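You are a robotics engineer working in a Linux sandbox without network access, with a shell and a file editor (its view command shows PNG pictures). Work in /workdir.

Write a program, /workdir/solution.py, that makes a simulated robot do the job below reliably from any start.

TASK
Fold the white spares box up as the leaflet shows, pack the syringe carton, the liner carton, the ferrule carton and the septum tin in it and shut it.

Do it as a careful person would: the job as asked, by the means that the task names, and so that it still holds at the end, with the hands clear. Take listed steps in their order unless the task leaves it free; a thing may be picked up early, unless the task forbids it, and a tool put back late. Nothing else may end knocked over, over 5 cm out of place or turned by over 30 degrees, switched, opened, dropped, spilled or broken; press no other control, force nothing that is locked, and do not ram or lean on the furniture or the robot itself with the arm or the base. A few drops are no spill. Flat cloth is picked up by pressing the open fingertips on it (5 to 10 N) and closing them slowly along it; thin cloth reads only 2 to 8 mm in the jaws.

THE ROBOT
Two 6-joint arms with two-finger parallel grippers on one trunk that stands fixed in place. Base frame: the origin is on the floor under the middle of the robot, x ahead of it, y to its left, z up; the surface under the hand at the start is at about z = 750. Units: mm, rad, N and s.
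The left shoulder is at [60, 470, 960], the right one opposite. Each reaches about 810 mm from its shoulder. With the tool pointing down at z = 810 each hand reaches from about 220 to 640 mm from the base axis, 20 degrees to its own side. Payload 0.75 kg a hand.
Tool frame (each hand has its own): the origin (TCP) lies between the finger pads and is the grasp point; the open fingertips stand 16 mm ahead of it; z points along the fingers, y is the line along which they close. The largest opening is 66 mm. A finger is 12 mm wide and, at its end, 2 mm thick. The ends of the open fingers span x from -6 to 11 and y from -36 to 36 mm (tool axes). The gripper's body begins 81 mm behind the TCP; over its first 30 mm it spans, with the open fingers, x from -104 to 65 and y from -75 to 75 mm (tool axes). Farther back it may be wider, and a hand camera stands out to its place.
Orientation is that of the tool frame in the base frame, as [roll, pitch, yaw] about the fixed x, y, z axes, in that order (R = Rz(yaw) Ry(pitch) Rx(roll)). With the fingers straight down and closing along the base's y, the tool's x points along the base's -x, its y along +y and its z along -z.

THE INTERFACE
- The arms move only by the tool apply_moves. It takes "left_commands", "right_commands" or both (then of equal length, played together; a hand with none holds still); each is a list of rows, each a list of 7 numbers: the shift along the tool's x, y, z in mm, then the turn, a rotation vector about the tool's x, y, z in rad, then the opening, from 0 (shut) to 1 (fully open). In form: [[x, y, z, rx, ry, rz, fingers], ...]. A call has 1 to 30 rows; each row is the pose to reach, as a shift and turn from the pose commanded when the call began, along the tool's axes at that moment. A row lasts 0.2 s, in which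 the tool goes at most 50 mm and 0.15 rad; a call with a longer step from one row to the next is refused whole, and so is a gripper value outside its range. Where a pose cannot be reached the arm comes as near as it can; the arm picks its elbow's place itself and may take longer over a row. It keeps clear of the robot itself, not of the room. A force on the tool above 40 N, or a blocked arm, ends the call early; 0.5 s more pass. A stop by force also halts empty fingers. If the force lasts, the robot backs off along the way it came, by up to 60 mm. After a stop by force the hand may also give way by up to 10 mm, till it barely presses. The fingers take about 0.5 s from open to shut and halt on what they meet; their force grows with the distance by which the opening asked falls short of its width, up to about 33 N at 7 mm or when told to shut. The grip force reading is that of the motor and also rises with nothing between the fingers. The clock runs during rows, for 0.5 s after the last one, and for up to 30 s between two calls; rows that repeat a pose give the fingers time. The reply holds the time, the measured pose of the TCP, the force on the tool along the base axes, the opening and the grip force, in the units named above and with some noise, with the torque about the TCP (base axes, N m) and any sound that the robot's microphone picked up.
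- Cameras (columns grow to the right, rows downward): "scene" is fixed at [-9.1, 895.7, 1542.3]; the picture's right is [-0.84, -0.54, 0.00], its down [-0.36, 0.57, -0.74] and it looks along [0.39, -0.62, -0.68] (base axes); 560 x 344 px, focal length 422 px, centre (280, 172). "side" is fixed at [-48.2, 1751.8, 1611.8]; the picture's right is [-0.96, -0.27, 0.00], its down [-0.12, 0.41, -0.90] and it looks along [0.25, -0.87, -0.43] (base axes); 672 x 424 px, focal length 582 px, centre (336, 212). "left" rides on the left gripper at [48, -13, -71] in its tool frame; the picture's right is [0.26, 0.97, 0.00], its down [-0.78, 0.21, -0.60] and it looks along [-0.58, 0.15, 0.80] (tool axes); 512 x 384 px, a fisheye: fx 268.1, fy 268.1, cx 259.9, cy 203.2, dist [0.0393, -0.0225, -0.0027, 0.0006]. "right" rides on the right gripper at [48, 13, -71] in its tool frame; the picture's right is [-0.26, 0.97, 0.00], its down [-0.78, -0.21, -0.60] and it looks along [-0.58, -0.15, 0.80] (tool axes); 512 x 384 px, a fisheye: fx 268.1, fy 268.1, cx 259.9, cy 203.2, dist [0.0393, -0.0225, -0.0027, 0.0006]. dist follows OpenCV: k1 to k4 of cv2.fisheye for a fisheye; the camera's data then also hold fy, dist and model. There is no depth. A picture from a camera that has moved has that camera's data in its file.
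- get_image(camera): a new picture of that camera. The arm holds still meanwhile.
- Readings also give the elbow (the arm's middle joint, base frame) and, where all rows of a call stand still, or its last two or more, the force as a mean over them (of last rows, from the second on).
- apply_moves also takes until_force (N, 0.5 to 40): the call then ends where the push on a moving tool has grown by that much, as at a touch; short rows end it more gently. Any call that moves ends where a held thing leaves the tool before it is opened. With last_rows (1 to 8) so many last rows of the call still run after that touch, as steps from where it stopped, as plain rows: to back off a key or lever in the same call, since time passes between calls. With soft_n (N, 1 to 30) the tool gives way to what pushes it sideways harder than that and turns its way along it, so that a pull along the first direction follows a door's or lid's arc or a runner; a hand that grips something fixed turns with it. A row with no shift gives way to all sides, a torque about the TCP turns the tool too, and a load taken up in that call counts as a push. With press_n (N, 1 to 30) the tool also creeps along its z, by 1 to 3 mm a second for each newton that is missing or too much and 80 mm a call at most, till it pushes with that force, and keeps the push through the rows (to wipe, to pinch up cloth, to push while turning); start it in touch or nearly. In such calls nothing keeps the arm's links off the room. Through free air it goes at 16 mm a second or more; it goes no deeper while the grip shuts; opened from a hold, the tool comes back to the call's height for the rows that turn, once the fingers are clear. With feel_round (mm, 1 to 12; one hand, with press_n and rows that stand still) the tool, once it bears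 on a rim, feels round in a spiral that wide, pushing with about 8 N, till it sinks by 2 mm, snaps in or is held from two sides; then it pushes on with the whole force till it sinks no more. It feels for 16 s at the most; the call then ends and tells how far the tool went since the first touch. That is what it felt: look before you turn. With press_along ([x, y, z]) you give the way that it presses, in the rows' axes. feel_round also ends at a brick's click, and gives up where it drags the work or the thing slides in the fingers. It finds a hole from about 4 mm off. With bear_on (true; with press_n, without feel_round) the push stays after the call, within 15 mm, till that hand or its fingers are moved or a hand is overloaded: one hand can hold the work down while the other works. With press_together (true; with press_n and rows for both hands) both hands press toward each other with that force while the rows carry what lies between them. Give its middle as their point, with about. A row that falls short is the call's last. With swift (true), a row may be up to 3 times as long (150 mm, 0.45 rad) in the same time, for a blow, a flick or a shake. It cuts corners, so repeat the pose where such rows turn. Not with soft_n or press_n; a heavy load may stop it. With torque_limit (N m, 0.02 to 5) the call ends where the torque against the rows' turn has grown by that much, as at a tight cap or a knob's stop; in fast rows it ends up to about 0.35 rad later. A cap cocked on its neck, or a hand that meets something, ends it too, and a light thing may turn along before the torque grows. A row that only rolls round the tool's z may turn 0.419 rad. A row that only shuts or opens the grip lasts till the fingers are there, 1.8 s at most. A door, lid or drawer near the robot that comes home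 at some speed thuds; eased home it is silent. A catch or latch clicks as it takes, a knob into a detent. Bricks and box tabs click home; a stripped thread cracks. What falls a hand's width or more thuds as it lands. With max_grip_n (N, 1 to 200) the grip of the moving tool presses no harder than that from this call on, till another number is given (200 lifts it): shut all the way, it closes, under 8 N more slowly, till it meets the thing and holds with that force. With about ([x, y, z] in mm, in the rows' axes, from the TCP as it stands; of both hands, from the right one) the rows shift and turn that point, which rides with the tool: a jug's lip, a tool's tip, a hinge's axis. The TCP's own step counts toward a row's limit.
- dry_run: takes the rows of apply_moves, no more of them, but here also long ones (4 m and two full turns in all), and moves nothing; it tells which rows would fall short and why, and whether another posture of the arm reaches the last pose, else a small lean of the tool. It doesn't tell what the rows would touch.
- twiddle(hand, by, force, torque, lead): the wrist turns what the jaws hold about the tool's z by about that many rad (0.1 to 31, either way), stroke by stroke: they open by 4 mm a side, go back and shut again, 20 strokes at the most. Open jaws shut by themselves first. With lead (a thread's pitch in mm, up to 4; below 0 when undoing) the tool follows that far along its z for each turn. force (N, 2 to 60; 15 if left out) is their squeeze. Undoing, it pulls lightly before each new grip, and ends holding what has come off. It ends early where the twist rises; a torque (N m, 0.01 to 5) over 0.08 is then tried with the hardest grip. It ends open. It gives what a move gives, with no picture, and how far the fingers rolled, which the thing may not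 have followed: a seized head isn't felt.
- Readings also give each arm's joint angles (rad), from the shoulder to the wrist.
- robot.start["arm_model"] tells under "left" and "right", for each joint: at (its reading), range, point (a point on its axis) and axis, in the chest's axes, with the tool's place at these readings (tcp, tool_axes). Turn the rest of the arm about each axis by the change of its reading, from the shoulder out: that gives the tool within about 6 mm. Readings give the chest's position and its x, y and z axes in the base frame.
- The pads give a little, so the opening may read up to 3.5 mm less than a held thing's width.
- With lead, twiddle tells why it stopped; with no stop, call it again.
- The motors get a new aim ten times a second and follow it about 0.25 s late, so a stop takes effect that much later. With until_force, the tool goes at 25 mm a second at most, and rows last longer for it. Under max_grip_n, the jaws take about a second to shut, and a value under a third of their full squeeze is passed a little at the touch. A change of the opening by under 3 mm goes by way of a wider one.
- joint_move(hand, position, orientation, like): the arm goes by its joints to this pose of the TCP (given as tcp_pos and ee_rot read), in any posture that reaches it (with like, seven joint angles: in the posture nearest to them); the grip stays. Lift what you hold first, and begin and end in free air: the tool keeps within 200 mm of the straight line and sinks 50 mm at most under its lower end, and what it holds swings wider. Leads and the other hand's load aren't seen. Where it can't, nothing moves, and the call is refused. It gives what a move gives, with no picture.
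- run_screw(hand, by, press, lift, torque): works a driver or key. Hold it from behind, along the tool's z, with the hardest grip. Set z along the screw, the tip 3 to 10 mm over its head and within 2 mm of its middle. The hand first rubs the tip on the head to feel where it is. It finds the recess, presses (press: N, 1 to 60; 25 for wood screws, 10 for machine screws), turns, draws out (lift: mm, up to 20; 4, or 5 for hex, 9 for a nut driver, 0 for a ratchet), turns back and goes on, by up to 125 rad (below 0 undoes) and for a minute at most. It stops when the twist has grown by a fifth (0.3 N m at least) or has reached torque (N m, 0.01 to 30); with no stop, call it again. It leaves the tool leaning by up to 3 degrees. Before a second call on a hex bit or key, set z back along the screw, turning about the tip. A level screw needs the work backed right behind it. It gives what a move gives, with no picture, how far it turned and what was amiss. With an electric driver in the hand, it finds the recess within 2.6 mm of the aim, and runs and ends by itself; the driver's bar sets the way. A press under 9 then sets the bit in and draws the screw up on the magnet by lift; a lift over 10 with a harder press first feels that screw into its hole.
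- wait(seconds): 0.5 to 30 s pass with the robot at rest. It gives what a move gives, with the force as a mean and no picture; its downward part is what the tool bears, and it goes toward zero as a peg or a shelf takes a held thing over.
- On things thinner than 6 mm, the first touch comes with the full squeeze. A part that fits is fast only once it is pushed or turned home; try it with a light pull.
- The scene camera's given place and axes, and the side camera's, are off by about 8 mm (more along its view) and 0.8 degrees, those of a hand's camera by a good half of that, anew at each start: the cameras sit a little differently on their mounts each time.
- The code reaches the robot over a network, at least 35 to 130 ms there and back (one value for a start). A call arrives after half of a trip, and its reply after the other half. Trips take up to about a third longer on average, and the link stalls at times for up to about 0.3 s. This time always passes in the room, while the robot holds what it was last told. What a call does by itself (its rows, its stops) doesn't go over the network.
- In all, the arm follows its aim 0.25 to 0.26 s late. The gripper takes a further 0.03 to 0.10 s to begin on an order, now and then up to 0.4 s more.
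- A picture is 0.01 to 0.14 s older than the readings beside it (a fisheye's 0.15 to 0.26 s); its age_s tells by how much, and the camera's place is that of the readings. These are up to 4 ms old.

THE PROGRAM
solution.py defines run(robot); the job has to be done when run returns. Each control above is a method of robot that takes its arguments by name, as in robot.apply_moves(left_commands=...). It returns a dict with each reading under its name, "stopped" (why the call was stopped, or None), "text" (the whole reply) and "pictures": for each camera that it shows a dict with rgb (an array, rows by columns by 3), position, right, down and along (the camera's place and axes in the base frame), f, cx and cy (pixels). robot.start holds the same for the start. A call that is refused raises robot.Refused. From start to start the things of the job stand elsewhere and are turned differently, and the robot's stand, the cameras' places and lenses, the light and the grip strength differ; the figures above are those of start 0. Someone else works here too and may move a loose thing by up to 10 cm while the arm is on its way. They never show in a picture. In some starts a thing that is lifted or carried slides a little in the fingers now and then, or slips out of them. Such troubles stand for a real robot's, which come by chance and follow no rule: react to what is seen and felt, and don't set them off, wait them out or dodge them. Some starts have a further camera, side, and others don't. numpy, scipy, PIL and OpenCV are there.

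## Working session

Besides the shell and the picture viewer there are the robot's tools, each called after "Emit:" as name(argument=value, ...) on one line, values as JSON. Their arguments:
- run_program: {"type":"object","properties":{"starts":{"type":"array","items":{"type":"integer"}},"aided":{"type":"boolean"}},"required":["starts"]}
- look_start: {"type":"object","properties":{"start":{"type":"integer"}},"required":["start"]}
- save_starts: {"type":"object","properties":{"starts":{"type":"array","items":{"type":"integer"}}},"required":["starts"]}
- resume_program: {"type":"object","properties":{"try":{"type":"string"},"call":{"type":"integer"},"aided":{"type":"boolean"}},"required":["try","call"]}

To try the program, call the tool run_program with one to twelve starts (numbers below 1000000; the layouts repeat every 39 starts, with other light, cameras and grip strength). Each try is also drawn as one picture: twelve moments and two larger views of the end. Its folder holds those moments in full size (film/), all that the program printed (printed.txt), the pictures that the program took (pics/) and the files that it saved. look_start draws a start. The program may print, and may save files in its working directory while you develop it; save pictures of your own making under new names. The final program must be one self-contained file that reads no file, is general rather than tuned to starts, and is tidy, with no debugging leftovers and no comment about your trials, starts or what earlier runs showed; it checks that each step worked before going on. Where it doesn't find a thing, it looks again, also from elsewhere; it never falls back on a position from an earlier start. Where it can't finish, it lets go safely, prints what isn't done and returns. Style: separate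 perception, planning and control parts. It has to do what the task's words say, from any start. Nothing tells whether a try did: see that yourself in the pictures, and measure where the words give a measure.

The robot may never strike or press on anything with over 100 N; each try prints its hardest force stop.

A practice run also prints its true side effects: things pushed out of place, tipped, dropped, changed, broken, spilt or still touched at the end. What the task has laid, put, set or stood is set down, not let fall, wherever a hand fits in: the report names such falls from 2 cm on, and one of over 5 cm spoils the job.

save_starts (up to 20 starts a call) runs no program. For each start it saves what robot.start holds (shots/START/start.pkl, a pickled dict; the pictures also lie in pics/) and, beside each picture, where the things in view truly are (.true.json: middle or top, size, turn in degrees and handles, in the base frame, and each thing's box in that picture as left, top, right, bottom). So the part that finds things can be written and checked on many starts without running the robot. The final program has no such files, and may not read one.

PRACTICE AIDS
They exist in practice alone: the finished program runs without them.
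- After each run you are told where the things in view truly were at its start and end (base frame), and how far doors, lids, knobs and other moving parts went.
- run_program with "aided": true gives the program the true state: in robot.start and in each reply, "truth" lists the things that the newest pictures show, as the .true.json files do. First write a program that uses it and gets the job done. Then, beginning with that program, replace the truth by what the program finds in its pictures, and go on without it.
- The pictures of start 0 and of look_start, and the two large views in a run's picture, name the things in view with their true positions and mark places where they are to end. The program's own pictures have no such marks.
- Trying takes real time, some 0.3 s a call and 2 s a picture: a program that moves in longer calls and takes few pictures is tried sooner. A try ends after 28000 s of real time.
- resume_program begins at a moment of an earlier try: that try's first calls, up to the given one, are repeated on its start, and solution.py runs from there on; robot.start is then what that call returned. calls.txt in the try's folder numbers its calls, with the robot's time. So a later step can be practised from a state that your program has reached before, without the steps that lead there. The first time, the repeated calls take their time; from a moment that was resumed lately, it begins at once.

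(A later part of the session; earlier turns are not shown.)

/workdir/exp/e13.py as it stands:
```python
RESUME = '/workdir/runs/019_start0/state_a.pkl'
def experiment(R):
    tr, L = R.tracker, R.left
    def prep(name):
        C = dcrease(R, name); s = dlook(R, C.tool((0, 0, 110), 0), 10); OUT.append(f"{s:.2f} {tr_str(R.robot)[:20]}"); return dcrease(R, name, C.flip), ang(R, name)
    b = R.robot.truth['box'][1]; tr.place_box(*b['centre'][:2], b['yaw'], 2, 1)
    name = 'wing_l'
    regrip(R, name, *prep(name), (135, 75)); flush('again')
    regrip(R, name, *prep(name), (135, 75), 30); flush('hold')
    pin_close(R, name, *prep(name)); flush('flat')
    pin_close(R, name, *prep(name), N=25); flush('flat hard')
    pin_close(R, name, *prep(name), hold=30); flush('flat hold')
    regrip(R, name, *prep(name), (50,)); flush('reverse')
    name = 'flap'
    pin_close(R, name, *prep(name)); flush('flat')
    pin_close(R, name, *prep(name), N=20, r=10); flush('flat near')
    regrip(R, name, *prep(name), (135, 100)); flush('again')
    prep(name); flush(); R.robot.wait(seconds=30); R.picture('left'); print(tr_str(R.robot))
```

```bash
cd /workdir; ls; wc -l src/*.py exp/lib.py exp/e13.py mock.py; cat src/a_geom.py src/b_kin.py src/c_model.py
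```

```text
__pycache__
an1.py
an10.py
an11.py
an2.py
an3.py
an4.py
an5.py
an6.py
an7.py
an8.py
an9.py
cal.pkl
dev.py
exp
fit0.py
geo.py
lay.py
mk
mock.py
ortho.py
pics
runs
shots
show
solution.py
src
start0
summ.py
t1.py
t2.py
v
  137 src/a_geom.py
   79 src/b_kin.py
   77 src/c_model.py
  392 src/d_see.py
  187 src/e_arm.py
   38 src/f_plan.py
   86 src/z_dev.py
   69 exp/lib.py
   18 exp/e13.py
   43 mock.py
 1126 total
import numpy as np
import cv2
from scipy import ndimage
from scipy.optimize import least_squares
from scipy.spatial.transform import Rotation

# =====================================================================================
# Geometry: poses are 4 x 4 matrices, lengths are in mm, angles in degrees unless noted
# =====================================================================================

X, Y, Z = np.eye(3)


def vec(*v):
    return np.array(v, float)


def unit(v):
    v = np.asarray(v, float)
    return v / np.linalg.norm(v)


def sin(deg):
    return np.sin(np.radians(deg))


def cos(deg):
    return np.cos(np.radians(deg))


def rot(axis, deg):
    return Rotation.from_rotvec(unit(axis) * np.radians(deg)).as_matrix()


def pose(R=None, p=(0, 0, 0)):
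    T = np.eye(4)
    if R is not None:
        T[:3, :3] = R
    T[:3, 3] = p
    return T


def inv(T):
    return pose(T[:3, :3].T, -T[:3, :3].T @ T[:3, 3])


def apply(T, pts):
    return np.asarray(pts, float) @ T[:3, :3].T + T[:3, 3]


def turn_about(point, axis, deg):
    R = rot(axis, deg)
    return pose(R, np.asarray(point, float) - R @ point)


def to_six(T):
    """Shift (mm) and rotation vector (rad) of a pose."""
    return np.r_[T[:3, 3], Rotation.from_matrix(T[:3, :3]).as_rotvec()]


def from_six(v):
    return pose(Rotation.from_rotvec(v[3:6]).as_matrix(), v[:3])


def blend(A, B, t):
    """The pose that lies the share t of the way from A to B."""
    return A @ from_six(t * to_six(inv(A) @ B))


def flat_pose(x, y, z, yaw):
    return pose(rot(Z, yaw), (x, y, z))


def yaw_of(T):
    return np.degrees(np.arctan2(T[1, 0], T[0, 0]))


def wrap(deg, period=360.0):
    return (deg + period / 2) % period - period / 2


class View:
    """A picture with its lens and the pose of its camera (axes: right, down, along)."""

    def __init__(self, picture):
        self.rgb = np.asarray(picture["rgb"])
        self.height, self.width = self.rgb.shape[:2]
        axes = np.c_[picture["right"], picture["down"], picture["along"]]
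        self.T = pose(Rotation.from_matrix(axes).as_matrix(), picture["position"])
        self.f = vec(picture["f"], picture.get("fy", picture["f"]))
        self.c = vec(picture["cx"], picture["cy"])
        self.fisheye = picture.get("model") == "fisheye"
        self.dist = np.asarray(picture.get("dist", np.zeros(5)), float)

    def _radius(self, theta):
        t2, k = theta * theta, self.dist
        return theta * (1 + t2 * (k[0] + t2 * (k[1] + t2 * (k[2] + t2 * k[3]))))

    def pixels(self, pts):
        """Pixels of points given in the camera's frame."""
        pts = np.asarray(pts, float)
        if self.fisheye:
            r = np.hypot(pts[..., 0], pts[..., 1]) + 1e-9
            theta = np.arctan2(r, pts[..., 2])
            scale = np.where(theta < 1.35, self._radius(theta), 10.0) / r
            return pts[..., :2] * scale[..., None] * self.f + self.c
        xy = pts[..., :2] / np.maximum(pts[..., 2:], 1e-3)
        return xy * self.f + self.c

    def project(self, pts, T=None):
        return self.pixels(apply(inv(self.T if T is None else T), pts))

    def rays(self, px):
        """Unit rays of pixels in the camera's frame."""
        xy = (np.asarray(px, float) - self.c) / self.f
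        if self.fisheye:
            r = np.linalg.norm(xy, axis=-1) + 1e-9
            table = np.linspace(0, 1.35, 400)
            theta = np.interp(r, self._radius(table), table)
            return np.concatenate([xy * (np.sin(theta) / r)[..., None], np.cos(theta)[..., None]], -1)
        d = np.concatenate([xy, np.ones(xy.shape[:-1] + (1,))], -1)
        return d / np.linalg.norm(d, axis=-1, keepdims=True)

    def on_level(self, px, z, T=None):
        """Points at height z that the pixels look at."""
        T = self.T if T is None else T
        d = self.rays(px) @ T[:3, :3].T
        return T[:3, 3] + d * ((z - T[2, 3]) / np.minimum(d[..., 2], -1e-3))[..., None]

    def sample(self, image, px):
        px = np.asarray(px, np.float32)
        flat = px.reshape(-1, 2)
        n = len(flat)
        grid = np.zeros((-(-n // 1024) * 1024, 2), np.float32)
        grid[:n] = flat
        out = cv2.remap(image, grid.reshape(-1, 1024, 2), None, cv2.INTER_LINEAR)
        return out.reshape((-1,) + image.shape[2:])[:n].reshape(px.shape[:-1] + image.shape[2:])


# =====================================================================================
# Kinematics of one arm
# =====================================================================================

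UPPER_ARM, ELBOW_OFFSET, FOREARM, WRIST_TO_TCP = 300.0, 60.0, 300.0, 199.8
TIP = 16.0          # the fingertips' place along the tool's z
FULL_OPENING = 66.0


def _ry(a):
    c, s = np.cos(a), np.sin(a)
    return np.array([[c, 0, s], [0, 1, 0], [-s, 0, c]])


def _rz(a):
    c, s = np.cos(a), np.sin(a)
    return np.array([[c, -s, 0], [s, c, 0], [0, 0, 1]])


class Chain:
    """Six joints (rad): waist, shoulder, elbow, forearm roll, wrist pitch, wrist roll."""

    USED = [0, 1, 3, 4, 5, 6]

    def __init__(self, start, side):
        model = start["arm_model"][side]
        self.shoulder = np.add(start["chest position"], model["point"][1])
        self.limits = np.array(model["range"])[self.USED]
        mirror = np.sign(model["axis"][0][2])
        self.sign = vec(mirror, 1, 1, mirror, 1, mirror)

    def frames(self, q):
        """Elbow, wrist and the turn of every link."""
        a = q * self.sign
        R0 = _rz(a[0])
        R1 = R0 @ _ry(a[1])
        R2 = R1 @ _ry(a[2])
        R3 = R2 @ _rz(a[3])
        R4 = R3 @ _ry(a[4])
        elbow = self.shoulder + R1 @ vec(ELBOW_OFFSET, 0, UPPER_ARM)
        return elbow, elbow + FOREARM * R2[:, 2], (R0, R1, R2, R3, R4, R4 @ _rz(a[5]))

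    def forward(self, q):
        _, wrist, turns = self.frames(q)
        return pose(turns[5], wrist + WRIST_TO_TCP * turns[5][:, 2])

    def jacobian(self, q, point):
        """Speed of a point of the hand (3 rows) and of its turn (3 rows) for each joint."""
        elbow, wrist, turns = self.frames(q)
        axes = np.array([R[:, k] for R, k in zip(turns, (2, 1, 1, 2, 1, 2))]) * self.sign[:, None]
        pivots = np.array([self.shoulder, self.shoulder, elbow, wrist, wrist, wrist])
        return np.vstack([np.cross(axes, point - pivots).T, axes.T])

    def inverse(self, T, near):
        """The joints for a pose, in the posture nearest to the given one; None out of reach."""
        w = T[:3, 3] - WRIST_TO_TCP * T[:3, 2] - self.shoulder
        heading, r = np.arctan2(w[1], w[0]), np.hypot(w[0], w[1])
        upper, d = np.hypot(UPPER_ARM, ELBOW_OFFSET), np.linalg.norm(w)
        if d > upper + FOREARM - 1:
            return None
        skew = np.arctan2(ELBOW_OFFSET, UPPER_ARM)
        shoulder = np.arctan2(r, w[2]) - np.arccos((upper**2 + d * d - FOREARM**2) / (2 * upper * d)) - skew
        elbow = np.arccos((d * d - upper**2 - FOREARM**2) / (2 * upper * FOREARM)) + skew
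        M = (_rz(heading) @ _ry(shoulder + elbow)).T @ T[:3, :3]
        options = []
        for s in (1, -1):
            a = vec(heading, shoulder, elbow, np.arctan2(s * M[1, 2], s * M[0, 2]),
                    s * np.arccos(np.clip(M[2, 2], -1, 1)), np.arctan2(s * M[2, 1], -s * M[2, 0]))
            q = a * self.sign
            options.append(near + (q - near + np.pi) % (2 * np.pi) - np.pi)
        return min(options, key=lambda q: np.abs(q - near).sum())

    def margin(self, q):
        """How far (rad) the joints keep from their limits."""
        if q is None:
            return -1.0
        return float(np.min(np.minimum(q - self.limits[:, 0], self.limits[:, 1] - q)))


# =====================================================================================
# The box: panels of the blank in the floor's frame (x to its right, y to its back, z up)
# =====================================================================================

TABLE_Z = 750.0
CARD = 2.9          # thickness of the card


class Panel:
    def __init__(self, parent, outline, hinge=None, outward=None):
        """The outline is convex; the hinge is a point of the crease, outward leads away from it."""
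        self.parent = parent
        self.outline = np.array(outline, float)
        if cv2.contourArea(self.outline.astype(np.float32), True) < 0:
            self.outline = self.outline[::-1]
        sides = np.roll(self.outline, -1, 0) - self.outline
        self.normals = np.c_[sides[:, 1], -sides[:, 0]] / np.linalg.norm(sides, axis=1)[:, None]
        self.offsets = (self.normals * self.outline).sum(1)
        if parent:
            self.hinge, self.outward = vec(*hinge, CARD / 2), vec(*outward, 0)
            self.axis = np.cross(self.outward, Z)
            self.length = float((self.outline @ outward).max() - np.dot(hinge, outward))

    def outside(self, xy):
        """How far points of the panel's plane lie beyond its outline."""
        return (xy @ self.normals.T - self.offsets).max(-1)


def _blank():
    def across(*half):
        return list(half) + [(-x, y) for x, y in reversed(half)]

    panels = {"floor": Panel(None, across((91.5, -81.5), (91.5, 81.5))),
              "front": Panel("floor", across((92.5, -134.7), (92.5, -81.5)), (0, -81.5), (0, -1)),
              "top": Panel("front", across((89, -141.5), (89, -134.7)), (0, -134.7), (0, -1)),
              "inner": Panel("top", across((85.5, -191.3), (88.5, -141.5)), (0, -141.5), (0, -1)),
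              "back": Panel("floor", across((92, 81.5), (92, 135)), (0, 81.5), (0, 1)),
              "lid": Panel("back", across((87.5, 135), (87.5, 288)), (0, 135), (0, 1)),
              "flap": Panel("lid", across((83.5, 288), (71.5, 333.5)), (0, 288), (0, 1))}
    ear = [(95, 78), (142.5, 78), (142, 121.5), (133, 137.7), (95, 137.7)]
    wing = [(87.5, 142.3), (101, 146.7), (112, 156.7), (124, 173.3), (132.5, 191.7), (132.5, 265.7), (87.5, 282)]
    for s, tag in ((-1, "l"), (1, "r")):
        side = [(s * x, y) for x, y in ((91.5, -78), (144.7, -78), (144.7, 78), (91.5, 78))]
        panels["side_" + tag] = Panel("floor", side, (s * 91.5, 0), (s, 0))
        for e, end in ((-1, "f"), (1, "b")):
            panels["ear_" + tag + end] = Panel("side_" + tag, [(s * x, e * y) for x, y in ear], (s * 118, e * 78), (0, e))
        panels["wing_" + tag] = Panel("lid", [(s * x, y) for x, y in wing], (s * 87.5, 212), (s, 0))
    return panels


PANELS = _blank()
NAMES = list(PANELS)
HINGES = NAMES[1:]


def carried_by(hinge, name):
    while name and name != hinge:
        name = PANELS[name].parent
    return name == hinge


def panel_poses(floor, angles):
    """Pose of every panel's flat coordinates, from the floor's pose and the folds' angles."""
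    poses = {"floor": floor}
    for name in HINGES:
        p = PANELS[name]
        poses[name] = poses[p.parent] @ turn_about(p.hinge, p.axis, angles.get(name, 0.0))
    return poses


def finger_corners(opening, side):
    """Corners of the last 30 mm of a finger in the tool's frame; side is the sign of its y."""
    half = opening / 2
    return np.array([(x, side * (half + y), TIP) for x in (-2.2, 7.45) for y in (0, 2.4)]
                    + [(x, side * (half + y), TIP - 30) for x in (-12.75, 13.75) for y in (2.85, 14.6)])
```

```bash
cd /workdir; cat src/e_arm.py src/f_plan.py src/z_dev.py
```

```text
# =====================================================================================
# Control: true poses become rows, with the joints' lag and the wanted push allowed for
# =====================================================================================

class Trouble(Exception):
    """A step that cannot go on as planned."""


class Step:
    """A pose for the tool to pass, with the fingers' opening in mm (None: as before).
    Where it bears on something, it is to push down with that many newtons."""

    def __init__(self, T, opening=None, push=0.0):
        self.T, self.opening, self.push = T, opening, push


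class Arm:
    """One arm. Friction keeps each joint short of its command, by an amount that is learnt on the way."""

    def __init__(self, start, side, chain, eye):
        self.side, self.chain, self.eye = side, chain, eye
        self.read(start)
        self.command = chain.forward(self.q)
        self.aim = Step(self.pose, FULL_OPENING)
        self.q_aim, self.way, self.learnt = self.q.copy(), np.zeros(6), np.zeros((2, 6))

    def read(self, reply):
        T = pose(Rotation.from_euler("xyz", reply[self.side + "_ee_rot"]).as_matrix(), reply[self.side + "_tcp_pos"])
        rough = np.array(reply[self.side + "_joint angles"])[Chain.USED]
        fine = self.chain.inverse(T, rough)
        self.q = fine if fine is not None and np.abs(fine - rough).max() < 0.02 else rough
        self.width = reply[self.side + "_grip_width"]
        self.squeeze = reply[self.side + "_gripper_force"]

    @property
    def pose(self):
        return self.eye.tool(self.q)

    def _shares(self):
        return np.array([1 + self.way, 1 - self.way]) / 2

    def lag(self, q):
        """By how much (rad) each joint stays off its command, for the way in which it last moved."""
        weight = self.eye.loads(q)[0]
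        usual = np.array([[-2.5, 4, -6, -3, 0, -3], [2.2, 6.5 * weight, 8, 3, 6, 3]]) / 1000
        return ((usual + self.learnt) * self._shares()).sum(0)

    def give(self, T):
        """How far (mm) the tool is aimed below what it bears on, for each newton."""
        return 0.07 + np.sum((T[:2, 3] - self.chain.shoulder[:2])**2) / 500e3

    def learn(self, gain):
        self.learnt += gain * self._shares() * np.clip(self.q - self.q_aim, -0.015, 0.015)

    def posture(self, T):
        """The joints for a pose with the forearm and the wrist least rolled; None out of reach."""
        q = self.eye.joints(T, np.zeros(6))
        if q is not None and abs(q[3]) > np.pi / 2:
            q = self.eye.joints(T, q * (1, 1, 1, 0, -1, 1) - np.pi * np.sign(q[5]) * np.eye(6)[5])
        return None if q is None else wrap(q, 2 * np.pi)

    def ease(self, steps):
        """How far (rad) the joints keep from their limits along a path."""
        q, least = self.posture(steps[0].T), np.pi
        for step in steps:
            q = None if q is None else self.eye.joints(step.T, q)
            least = min(least, self.chain.margin(q))
        return least

    def sample(self, steps, speed, turn):
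        """Steps for single rows, at speed mm and turn degrees a second at the most."""
        rows, last = [], self.aim
        for step in steps:
            opening = last.opening if step.opening is None else step.opening
            move = to_six(inv(last.T) @ step.T)
            shift = np.linalg.norm(step.T[:3, 3] - last.T[:3, 3] - Z * (step.push - last.push) * self.give(step.T))
            seconds = max(shift / speed, np.degrees(np.linalg.norm(move[3:])) / turn)
            n = max(1, int(np.ceil(seconds / 0.2 - 1e-6)))
            rows += [Step(blend(last.T, step.T, t), opening if opening == 0 else last.opening + t * (opening - last.opening),
                          last.push + t * (step.push - last.push)) for t in np.arange(1, n + 1) / n]
            last = rows[-1]
        return rows

    def commands(self, steps):
        """The poses to command and the openings, one for each step."""
        planned, q = [], self.q_aim
        for step in steps:
            q = self.eye.joints(pose(None, -Z * step.push * self.give(step.T)) @ step.T, q)
            if self.chain.margin(q) < 0.01:
                raise Trouble(f"the {self.side} arm cannot reach {step.T[:3, 3].round()}")
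            planned.append(q)
        out = []
        for step, q in zip(steps, planned):
            self.way = np.clip(self.way + (q - self.q_aim) / 0.0015, -1, 1)
            if step.push > 2:
                self.way[1] = 1
            out.append((self.chain.forward(q - self.lag(q)), step.opening))
            self.q_aim, self.aim = q, step
        return out


class Robot:
    """Both arms and their cameras."""

    def __init__(self, robot):
        self.robot = robot
        chains = {side: Chain(robot.start, side) for side in ("left", "right")}
        self.tracker = Tracker(chains)
        self.arms = {side: Arm(robot.start, side, chains[side], self.tracker.eyes[side]) for side in chains}
        self.left, self.right = self.arms["left"], self.arms["right"]
        self.reply = robot.start

    def _took(self, reply):
        self.reply = reply
        for arm in self.arms.values():
            arm.read(reply)

    def _play(self, plans, **options):
        """Sends each arm's commanded poses, in calls of at most 30 rows."""
        length = max(len(p) for p in plans.values())
        plans = {arm: p + p[-1:] * (length - len(p)) for arm, p in plans.items()}
        rows = {arm: [] for arm in plans}
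        for k in range(length):
            before = {arm: (p[k - 1] if k else (arm.command, p[0][1])) for arm, p in plans.items()}
            moves = [to_six(inv(before[arm][0]) @ p[k][0]) for arm, p in plans.items()]
            n = int(max(max(np.linalg.norm(m[:3]) / 46, np.linalg.norm(m[3:]) / 0.14) for m in moves)) + 1
            for arm, p in plans.items():
                rows[arm] += [(blend(before[arm][0], p[k][0], t), p[k][1]) for t in np.arange(1, n + 1) / n]
        total = len(next(iter(rows.values())))
        for part in np.array_split(np.arange(total), -(-total // 30)):
            call = {arm.side + "_commands": [[*map(float, to_six(inv(arm.command) @ r[k][0])),
                                              float(np.clip(r[k][1] / FULL_OPENING, 0, 1))] for k in part]
                    for arm, r in rows.items()}
            self._took(self.robot.apply_moves(**call, **options))
            for arm, r in rows.items():
                arm.command = r[part[-1]][0]
            if self.reply["stopped"]:
                for arm in rows:
                    arm.command, arm.q_aim, arm.aim = arm.chain.forward(arm.q), arm.q, Step(arm.pose, arm.aim.opening)
                raise Trouble(self.reply["stopped"])
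            for line in self.reply["text"].split("\n"):
                if "out of reach" in line:
                    raise Trouble(line)
        for arm in plans:
            arm.q_aim = arm.chain.inverse(arm.chain.forward(arm.q_aim), arm.q)

    def move(self, arm, steps, speed=150, turn=35, rest=0, **options):
        self.move_both({arm: steps}, speed, turn, rest, **options)

    def move_both(self, paths, speed=150, turn=35, rest=0, **options):
        plans = {}
        for arm, steps in paths.items():
            rows = arm.sample(steps, speed, turn)
            plans[arm] = arm.commands(rows + rows[-1:] * rest)
        self._play(plans, **options)

    def travel(self, arm, steps, speed=200, turn=38, rest=1, **options):
        """A move that ends in free air, where the joints' lag shows."""
        self.move(arm, steps, speed, turn, rest, **options)
        arm.learn(0.5)

    def swing(self, arm, step, **options):
        """Goes to a step through free air, along a straight line but with the wrist's joints turning evenly."""
        q0, q1 = arm.q_aim, arm.posture(step.T)
        if arm.chain.margin(q1) < 0.01:
            raise Trouble(f"the {arm.side} arm cannot reach {step.T[:3, 3].round()}")
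        n = int(np.abs(q1 - q0).max() / 0.12) + 1
        steps = []
        for t in np.arange(1, n + 1) / n:
            T = arm.eye.tool(q0 + t * (q1 - q0))
            T[2, 3] = max(T[2, 3], arm.aim.T[2, 3] + t * (step.T[2, 3] - arm.aim.T[2, 3]))
            steps.append(Step(T, step.opening))
        self.travel(arm, steps, **options)

    def jump(self, arm, T):
        """Goes to a pose by the joints, which also makes the commanded pose known."""
        q = arm.eye.joints(T, arm.q)
        arm.command = arm.chain.forward(q)
        self._took(self.robot.joint_move(hand=arm.side, position=arm.command[:3, 3].tolist(),
                                         orientation=Rotation.from_matrix(arm.command[:3, :3]).as_euler("xyz").tolist(),
                                         like=np.insert(q, 2, 0.0).tolist()))
        arm.q_aim, arm.aim = q, Step(T, arm.aim.opening)

    def picture(self, camera):
        return View(self.robot.get_image(camera=camera)["pictures"][camera])


# =====================================================================================
# Planning: the tool's paths for each manoeuvre
# =====================================================================================

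TIP_MIDDLE = 2.6    # the middle of the fingertips along the tool's x
INNER, MIDDLE, OUTER = -1, 0, 1


def tool_pose(point, along, closing, opening=0.0, finger=MIDDLE, flip=1):
    """The pose that has a fingertip at the point; the OUTER finger is the one on the closing axis' far side."""
    z = unit(along)
    y = flip * unit(np.asarray(closing, float) - z * (z @ closing))
    R = np.c_[np.cross(y, z), y, z]
    return pose(R, np.asarray(point, float) - R @ (TIP_MIDDLE, flip * finger * opening / 2, TIP))


class Crease:
    """Paths in the plane across a level crease: x leads out along the flat flap and z up, from the hinge's axis.
    A tool with a positive tilt leans over the panel that the flap hangs on."""

    def __init__(self, floor, name, flip=1, along=0.0):
        p = PANELS[name]
        across = np.cross(Z, p.outward)
        self.frame = floor @ pose(np.c_[p.outward, across, Z], p.hinge + along * across)
        self.length = p.length + (PANELS["inner"].length if name == "top" else 0)
        self.flip = flip

    @staticmethod
    def on_flap(angle, r, outside=0.0):
        return vec(r * cos(angle) + outside * sin(angle), 0, r * sin(angle) - outside * cos(angle))

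    def tool(self, point, tilt, opening=0.0, finger=MIDDLE):
        return self.frame @ tool_pose(point, (sin(tilt), 0, -cos(tilt)), (cos(tilt), 0, sin(tilt)), opening, finger, self.flip)

    def step(self, point, tilt, opening=0.0, finger=MIDDLE, push=0.0):
        return Step(self.tool(point, tilt, opening, finger), opening, push)


import pickle, time, sys
np.set_printoptions(suppress=True, linewidth=200)
class Logged:
    def __init__(s, robot):
        s._r = robot; s.start = robot.start; s.Refused = robot.Refused; s.log = [('start', {}, robot.start)]; s.truth = {}; s.n = 0
        s.take(robot.start)
    def take(s, r):
        for t in r.get('truth') or []:
            s.truth[t['name'].replace('white spares box', 'box').replace('box ', '')] = (s.n, t)
    def __getattr__(s, k):
        f = getattr(s._r, k)
        def g(**a):
            r = f(**a); s.n += 1; s.log.append((k, a, r)); s.take(r); return r
        return g
    def save(s): pickle.dump(s.log, open('log.pkl', 'wb'))
SHORT = {'left side': 'side_l', 'right side': 'side_r', 'front wall': 'front', 'wall top': 'top', 'inner wall': 'inner', 'back wall': 'back', 'lid': 'lid', 'lid flap': 'flap',
         'left lid wing': 'wing_l', 'right lid wing': 'wing_r', 'left front ear': 'ear_lf', 'left back ear': 'ear_lb', 'right front ear': 'ear_rf', 'right back ear': 'ear_rb'}
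def tr_str(L):
    b = L.truth.get('box'); s = f"{b[1]['centre']} y{b[1]['yaw']:.0f} t{b[1]['tilt']}".replace('.0', '') if b and b[0] == L.n else '-'
    return s + ' ' + ' '.join(f"{SHORT[k]}={t['now']:.0f}" for k, (n, t) in L.truth.items() if k in SHORT and n == L.n and abs(t['now']) > 0.4)
def grip(point, z, y, local=(2.6, 0, TIP)):
    z = unit(z); y = unit(np.asarray(y, float) - z * (z @ y)); R = np.c_[np.cross(y, z), y, z]
    return pose(R, np.asarray(point, float) - R @ local)
def say(R, arm, tag=''):
    B = R.tracker.floor(); T = inv(B) @ arm.pose; A = inv(B) @ arm.aim.T
    tips = [apply(T, (2.6, s * arm.width / 2, TIP)).round(1) for s in (-1, 1)]
    print(R.robot.n, tag, *tips, 'err', (apply(T, (0, 0, TIP)) - apply(A, (0, 0, TIP))).round(1), np.degrees(to_six(T @ inv(A))[3:]).round(1), 'w', arm.width, 'g', arm.squeeze, 'F', np.round(R.reply[arm.side + '_wrist_force']), '|', tr_str(R.robot), *[l for l in R.reply['text'].split('\n') if 'sound' in l or 'hear' in l])
def calibrate(R):
    tr, L = R.tracker, R.left; st = R.robot.start
    v = View(st['pictures']['left']); print('fingers', tr.see_fingers(v, 'left', L.width), tr.see_fingers(View(st['pictures']['right']), 'right', R.right.width))
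    R.jump(L, grip((370, 300, 1000), (-.3, 0, -1), Y))
    R.move(L, [L.aim], rest=1)
    v = R.picture('left'); print(tr.find_blank(v, 'left', L.q)); tr.box_may_move(6, 1); print(tr.see_box(v, 'left', L.q)); tr.box_may_move(20, 3)
    for p, z, y in (((0, 60, 130), (-.4, 0, -1), Y), ((-20, 0, 90), (0, -.3, -1), (-1, 0.5, 0)), ((20, 0, 90), (0, .4, -1), X), ((0, -30, 90), (0, 0, -1), (.5, 1, 0))):
        R.travel(L, [Step(tr.floor() @ grip(p, z, y))], rest=2); print(round(tr.see_box(R.picture('left'), 'left', L.q), 2), ((L.q-L.q_aim)*1000).round(0), L.way)
    print(tr.belief['box'].round(3))
def run(robot):
    L = Logged(robot); R = Robot(L)
    try: experiment(R)
    except Trouble as e: print('TROUBLE', e)
    finally: L.save()
import os
START = int(os.getcwd().split('start')[-1].split('_')[0]) if 'start' in os.getcwd() else 0
V = START // 39
LONG = {v: k for k, v in SHORT.items()}
def true_angle(R, h):
    t = R.robot.truth.get(LONG[h]); return t[1]['now'] if t else 0.0
def hinge_frame(name, along=0.0):
    """x outward, z up, origin on the crease at the card's top face."""
    p = PANELS[name]
    return pose(np.c_[p.outward, np.cross(Z, p.outward), Z], p.hinge + Z * CARD / 2 + along * np.cross(Z, p.outward))
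def save_state(R, tag, **extra):
    d = dict(x=R.tracker.belief.x, P=R.tracker.belief.P, start={k: v for k, v in R.robot.start.items() if k != 'pictures'}, truth=R.robot.truth, n=R.robot.n, extra=extra,
             arms={s: dict(command=a.command, aim=(a.aim.T, a.aim.opening, a.aim.push), q_aim=a.q_aim, way=a.way, learnt=a.learnt) for s, a in R.arms.items()})
    pickle.dump(d, open(f'state_{tag}.pkl', 'wb')); print('STATE', tag, 'call', R.robot.n)
def load_state(L, path):
    d = pickle.load(open(path, 'rb')); now = L.start; L.start = {**d['start'], **now}; R = Robot(L)
    R.tracker.belief.x, R.tracker.belief.P = d['x'], d['P']; L.truth = {**d['truth'], **L.truth}; L.n = d['n']
    for s, a in R.arms.items():
        a.__dict__.update(d['arms'][s]); a.aim = Step(*a.aim)
    R.extra = d['extra']; return R
def run(robot):
    sys.stdout = open('more.txt', 'w', buffering=1)
    L = Logged(robot); R = load_state(L, RESUME) if RESUME else Robot(L)
    try: experiment(R)
    except Trouble as e: print('TROUBLE', e)
    finally: L.save()
RESUME = None

def ang(R, name): return true_angle(R, name) + (true_angle(R, 'inner') if name == 'top' else true_angle(R, 'top') if name == 'inner' else 0)
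def dlook(R, T, mm=8):
    tr, L = R.tracker, R.left
    R.swing(L, Step(T, 66), max_grip_n=200); tr.box_may_move(mm, 2)
    v = R.picture('left')
    for h in HINGES: tr.expect(h, true_angle(R, h), 1.5)
    return tr.see_box(v, 'left', L.q)
def dcrease(R, name, flip=None):
    if flip: return Crease(R.tracker.floor(), name, flip)
    return max((Crease(R.tracker.floor(), name, f) for f in (1, -1)), key=lambda c: R.left.ease([c.step((0, 0, 30), t) for t in (0, 15, 30, 45)]))
OUT = []
def note(R, C, name, tag, full=True):
    L = R.left; T = inv(C.frame) @ L.pose; a, b = (apply(T, (2.6, k * C.flip * L.width / 2, TIP)) for k in (-1, 1))
    OUT.append(f"{tag}[{ang(R, name):.0f}d w{L.width:.1f} g{L.squeeze:.0f} " + (f"i{a[0]:.0f},{a[2]:.1f} o{b[0]:.0f},{b[2]:.1f} " if full else f"i{a[0]:.0f} ") + f"F{R.reply['left_wrist_force'][2]:.0f}]")
def flush(*a): print(*a, *OUT); OUT.clear()
```

```bash
cd /workdir; cat exp/lib.py exp/e13.py mock.py
```

```text
def tilt_of(R, C):
    T = inv(C.frame) @ R.left.pose; return np.degrees(np.arctan2(T[0, 2], -T[2, 2]))
def mom(R, C): return (inv(C.frame)[:3, :3] @ R.reply['left_wrist_torque'])[1]
def pinch(R, name, C, N=18, roll=42):
    tr, L = R.tracker, R.left; n = C.length; n0 = n - (4 if name == 'top' else 0)
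    w = min(66, n + 16); P = vec(n + 3.5 - w, 0, CARD / 2)
    R.travel(L, [C.step(P + 20 * Z, 1, w, INNER), C.step(P + 7 * Z, 1, w, INNER)], speed=100)
    R.move(L, [C.step(P, 1, w, INNER, 10)], speed=25, rest=1)
    tr.touch('left', L.q, (2.6, -C.flip * L.width / 2, TIP), CARD); C = dcrease(R, name, C.flip)
    R.move(L, [C.step(P, -4.5, w, INNER, 10)], turn=15, rest=1); OUT.append(f"{tilt_of(R, C):.1f}/{mom(R, C):.1f}")
    tr.touch('left', L.q, (2.6, C.flip * L.width / 2, TIP), 0); C = dcrease(R, name, C.flip)
    R.move(L, [C.step(P, -2.0, w, INNER, N)], turn=15); e = -2.0 - tilt_of(R, C); OUT.append(f"{tilt_of(R, C):.1f}/{mom(R, C):.1f}")
    E = vec(n - 0.5, 0, -CARD / 2); c = w - 8
    R.move(L, [Step(C.tool(P, -2.0 + e, w - 5, INNER), c, N)], rest=2); note(R, C, name, f's{mom(R, C):.1f}', False)
    rows = [Step(C.tool(E, -3.8 + e, c + 1, OUTER), c, N)] * 2
    for f in np.linspace(0, 1, 7)[1:]:
        c = w - 8 + f * (n0 - 5 - (w - 8)); t = -3.8 + 5.5 * f
        rows.append(Step(C.tool((n - 0.5 - (c + 2), 0, CARD / 2), t + e, c + 2, INNER), c, N))
    R.move(L, rows); note(R, C, name, 'r', False)
    w = c + 2; P = vec(n - 0.5 - w, 0, CARD / 2)
    R.move(L, [Step(C.tool(P - X * r / 6, r, w, INNER), c, N) for r in (5, 12, 22, 32, roll)], turn=25); note(R, C, name, 'R', False)
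    ok = L.squeeze > 2
    R.move(L, [Step(C.tool(P + 12 * Z, roll, w, INNER), c), C.step((n / 2, 0, 60), roll * .6, 66)])
    return ok
def fork(R, name, C, a0, force=200):
    L = R.left; n = C.length
    E = C.on_flap(a0, n, CARD / 2); zt = 3.0; h = E[2] - zt; w = min(E[0] + 12, 66)
    R.travel(L, [C.step((E[0] + 5, 0, zt + 20), 0, w, OUTER), C.step((E[0] + 5, 0, zt + 5), 0, w, OUTER)], speed=100)
    R.move(L, [C.step((E[0] + 5, 0, zt), 0, w, OUTER)], speed=30)
    def at(a, opening=0):
        E = C.on_flap(a, n, CARD / 2); w = h / np.tan(np.radians(a)) + CARD / sin(a)
        return Step(C.tool(E - h * Z, 0, min(w, E[0]), OUTER), opening)
    R.move(L, [at(a0)], rest=2, max_grip_n=force); note(R, C, name, 'met')
    for part in ((a0 + 4, a0 + 8, 32), (40, 50), (62, 76, 90)):
        try: R.move(L, [at(a) for a in part], speed=40)
        except Trouble as e: OUT.append(str(e)[30:60])
        note(R, C, name, 'f', False)
    return n - h
def flatten(R, name, C, r):
    L = R.left
    R.move(L, [Step(C.tool(C.on_flap(a, r), a - 90), 0) for a in (95, 105, 120, 135)], max_grip_n=200); note(R, C, name, '135', False)
    R.move(L, [C.step(C.on_flap(a, r, CARD / 2), t, w, OUTER) for a, t, w in ((137, 42, 10), (140, 30, 22), (145, 15, 30), (150, -3, 30))]); note(R, C, name, '150', False)
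    R.move(L, [C.step(C.on_flap(a, r, CARD / 2), -3, 30, OUTER) for a in (160, 170)], speed=40)
    R.move(L, [C.step((-r, 0, CARD * 1.5), -3, 30, OUTER, 12)], speed=30, rest=2); note(R, C, name, 'flat')
    R.move(L, [C.step(C.on_flap(a, r, CARD / 2), -3, 30, OUTER) for a in (170, 155, 140, 125, 110, 100, 90, 80)], speed=50); note(R, C, name, 'back', False)
    R.move(L, [C.step(C.on_flap(80, r) + 40 * Z, 0, 30, OUTER)])
def pin_close(R, name, C, a0, hold=0, N=12, r=22):
    L = R.left; n = C.length
    E = C.on_flap(a0, n, CARD / 2); t0 = 8; w = 66; d = min(w * cos(t0) - E[0] - 6, n - 6); P = vec(-d, 0, CARD / 2)
    R.travel(L, [C.step(P + 60 * Z, t0, w, INNER), C.step(P + 7 * Z, t0, w, INNER)], speed=100)
    R.move(L, [C.step(P, t0, w, INNER, 10)], speed=25, rest=1); note(R, C, name, 'pin', False)
    def at(a):
        v = C.on_flap(a, r, CARD / 2) - P
        return C.step(P, np.degrees(np.arctan2(v[2], v[0])), np.linalg.norm(v), INNER, 10)
    R.move(L, [at(a) for a in (70, 95, 125, 152)], turn=20, speed=25, rest=1); note(R, C, name, 'A')
    T = C.on_flap(155, r, CARD / 2)
    R.move(L, [C.step(T, 12, n - r + 4, OUTER), C.step(C.on_flap(163, r, CARD / 2), -3, n - r + 14, OUTER)], turn=25); note(R, C, name, 'B', False)
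    R.move(L, [C.step((-r, 0, CARD * 1.5), -3, n - r + 14, OUTER, N)], speed=30, rest=2); note(R, C, name, 'flat')
    if hold: R.robot.wait(seconds=hold)
    R.move(L, [C.step(C.on_flap(a, r, CARD / 2), -3, n - r + 14, OUTER) for a in (165, 150, 135, 120, 105, 90, 75, 60)], speed=50)
    R.move(L, [C.step(C.on_flap(60, r) + 60 * Z, 0, n - r + 14, OUTER)]); note(R, C, name, 'rest', False)
def regrip(R, name, C, a0, path, hold=0):
    L = R.left; r = C.length - 12; t = max(a0 - 90, -15)
    R.travel(L, [C.step(C.on_flap(a0, r) + 40 * Z, t, 24), C.step(C.on_flap(a0, r), t, 24)], speed=100)
    R.move(L, [Step(C.tool(C.on_flap(90 + t, r), t), 0)], rest=2); a = 90 + t
    for b in path:
        R.move(L, [Step(C.tool(C.on_flap(x, r), x - 90), 0) for x in np.linspace(a, b, 5)[1:]]); a = b; note(R, C, name, f'{b}', False)
        if hold and b == max(path): R.robot.wait(seconds=hold)
    R.move(L, [Step(L.aim.T, 30)], rest=2); R.move(L, [C.step(C.on_flap(a, r) + 50 * Z, 0, 30)]); note(R, C, name, 'rest', False)
RESUME = '/workdir/runs/019_start0/state_a.pkl'
def experiment(R):
    tr, L = R.tracker, R.left
    def prep(name):
        C = dcrease(R, name); s = dlook(R, C.tool((0, 0, 110), 0), 10); OUT.append(f"{s:.2f} {tr_str(R.robot)[:20]}"); return dcrease(R, name, C.flip), ang(R, name)
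    b = R.robot.truth['box'][1]; tr.place_box(*b['centre'][:2], b['yaw'], 2, 1)
    name = 'wing_l'
    regrip(R, name, *prep(name), (135, 75)); flush('again')
    regrip(R, name, *prep(name), (135, 75), 30); flush('hold')
    pin_close(R, name, *prep(name)); flush('flat')
    pin_close(R, name, *prep(name), N=25); flush('flat hard')
    pin_close(R, name, *prep(name), hold=30); flush('flat hold')
    regrip(R, name, *prep(name), (50,)); flush('reverse')
    name = 'flap'
    pin_close(R, name, *prep(name)); flush('flat')
    pin_close(R, name, *prep(name), N=20, r=10); flush('flat near')
    regrip(R, name, *prep(name), (135, 100)); flush('again')
    prep(name); flush(); R.robot.wait(seconds=30); R.picture('left'); print(tr_str(R.robot))
"""Kinematic smoke test: python3 mock.py START"""
import sys, os, pickle, copy, json, glob
import numpy as np
sys.path.insert(0, '/workdir'); from lay import things
S = int(sys.argv[1]); os.makedirs(f'/tmp/mock_start{S}', exist_ok=True); os.chdir(f'/tmp/mock_start{S}')
g = {'__name__': 'sol'}; exec(compile(open('/workdir/solution.py').read(), 'solution.py', 'exec'), g)
Rotation = g['Rotation']; st = pickle.load(open(f'/workdir/shots/{S % 39}/start.pkl', 'rb')); TH = things(S % 39)
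class Mock:
    class Refused(Exception): pass
    def __init__(s):
        s.start = st; s.ch = {h: g['Chain'](st, h) for h in ('left', 'right')}
        s.q = {h: np.array(st[h + '_joint angles'])[g['Chain'].USED] for h in s.ch}; s.w = {h: 66. for h in s.ch}; s.t = 0; s.n = 0
        st['truth'] = list(TH.values())
    def reply(s):
        s.n += 1; r = {'stopped': None, 'text': '', 'clock': s.t, 'truth': list(TH.values()), 'pictures': st['pictures']}
        for h in s.ch:
            T = s.ch[h].forward(s.q[h])
            r.update({h + '_tcp_pos': T[:3, 3].tolist(), h + '_ee_rot': Rotation.from_matrix(T[:3, :3]).as_euler('xyz').tolist(), h + '_joint angles': np.insert(s.q[h], 2, 0).tolist(),
                      h + '_grip_width': max(s.w[h], 2.0), h + '_gripper_force': 10. * (s.w[h] < 2), h + '_wrist_force': [0, 0, 0], h + '_wrist_torque': [0, 0, 0]})
        return r
    def apply_moves(s, **a):
        for h in s.ch:
            rows = a.get(h + '_commands'); T0 = s.ch[h].forward(s.q[h]); assert rows is None or 1 <= len(rows) <= 30
            for r in rows or []:
                q = s.ch[h].inverse(T0 @ g['from_six'](np.array(r[:6])), s.q[h]); assert q is not None
                if np.abs(q - s.q[h]).max() > 0.6: print('MOCK big joint step', h, (q - s.q[h]).round(2), q.round(2), file=sys.stderr)
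                s.q[h] = q; s.w[h] = r[6] * 66
        s.t += 0.5 + 0.2 * max(len(a.get(h + '_commands') or []) for h in s.ch); return s.reply()
    def joint_move(s, hand, position, orientation, like):
        s.q[hand] = s.ch[hand].inverse(g['pose'](Rotation.from_euler('xyz', orientation).as_matrix(), position), np.array(like)[g['Chain'].USED]); s.t += 3; return s.reply()
    def get_image(s, camera): return {'pictures': st['pictures'], 'truth': list(TH.values())}
    def wait(s, seconds): return s.reply()
    def dry_run(s, **a): return s.reply()
b = TH['white spares box']; T = g['Tracker']
T.see_box = lambda *a, **k: 0.9; T.see_fingers = lambda *a: True
T.find_blank = lambda self, *a: self.place_box(*b['centre'][:2], b['yaw'], 1, 1) or 3.0
m = Mock()
if g.get('RESUME'):
    d = pickle.load(open(g['RESUME'], 'rb')); m.q = {h: a['q_aim'].copy() for h, a in d['arms'].items()}
    for h, a in d['arms'].items(): m.q[h] = m.ch[h].inverse(a['command'], m.q[h])
    TH = {k: v[1] for k, v in d['truth'].items()}; m.start = m.reply()
g['run'](m); sys.stdout = sys.__stdout__
print('mock end', round(m.t), 's', m.n, 'calls'); os.system('grep -h TROUBLE more.txt 2>/dev/null; grep -h "cannot reach" more.txt | cut -c1-150')
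```

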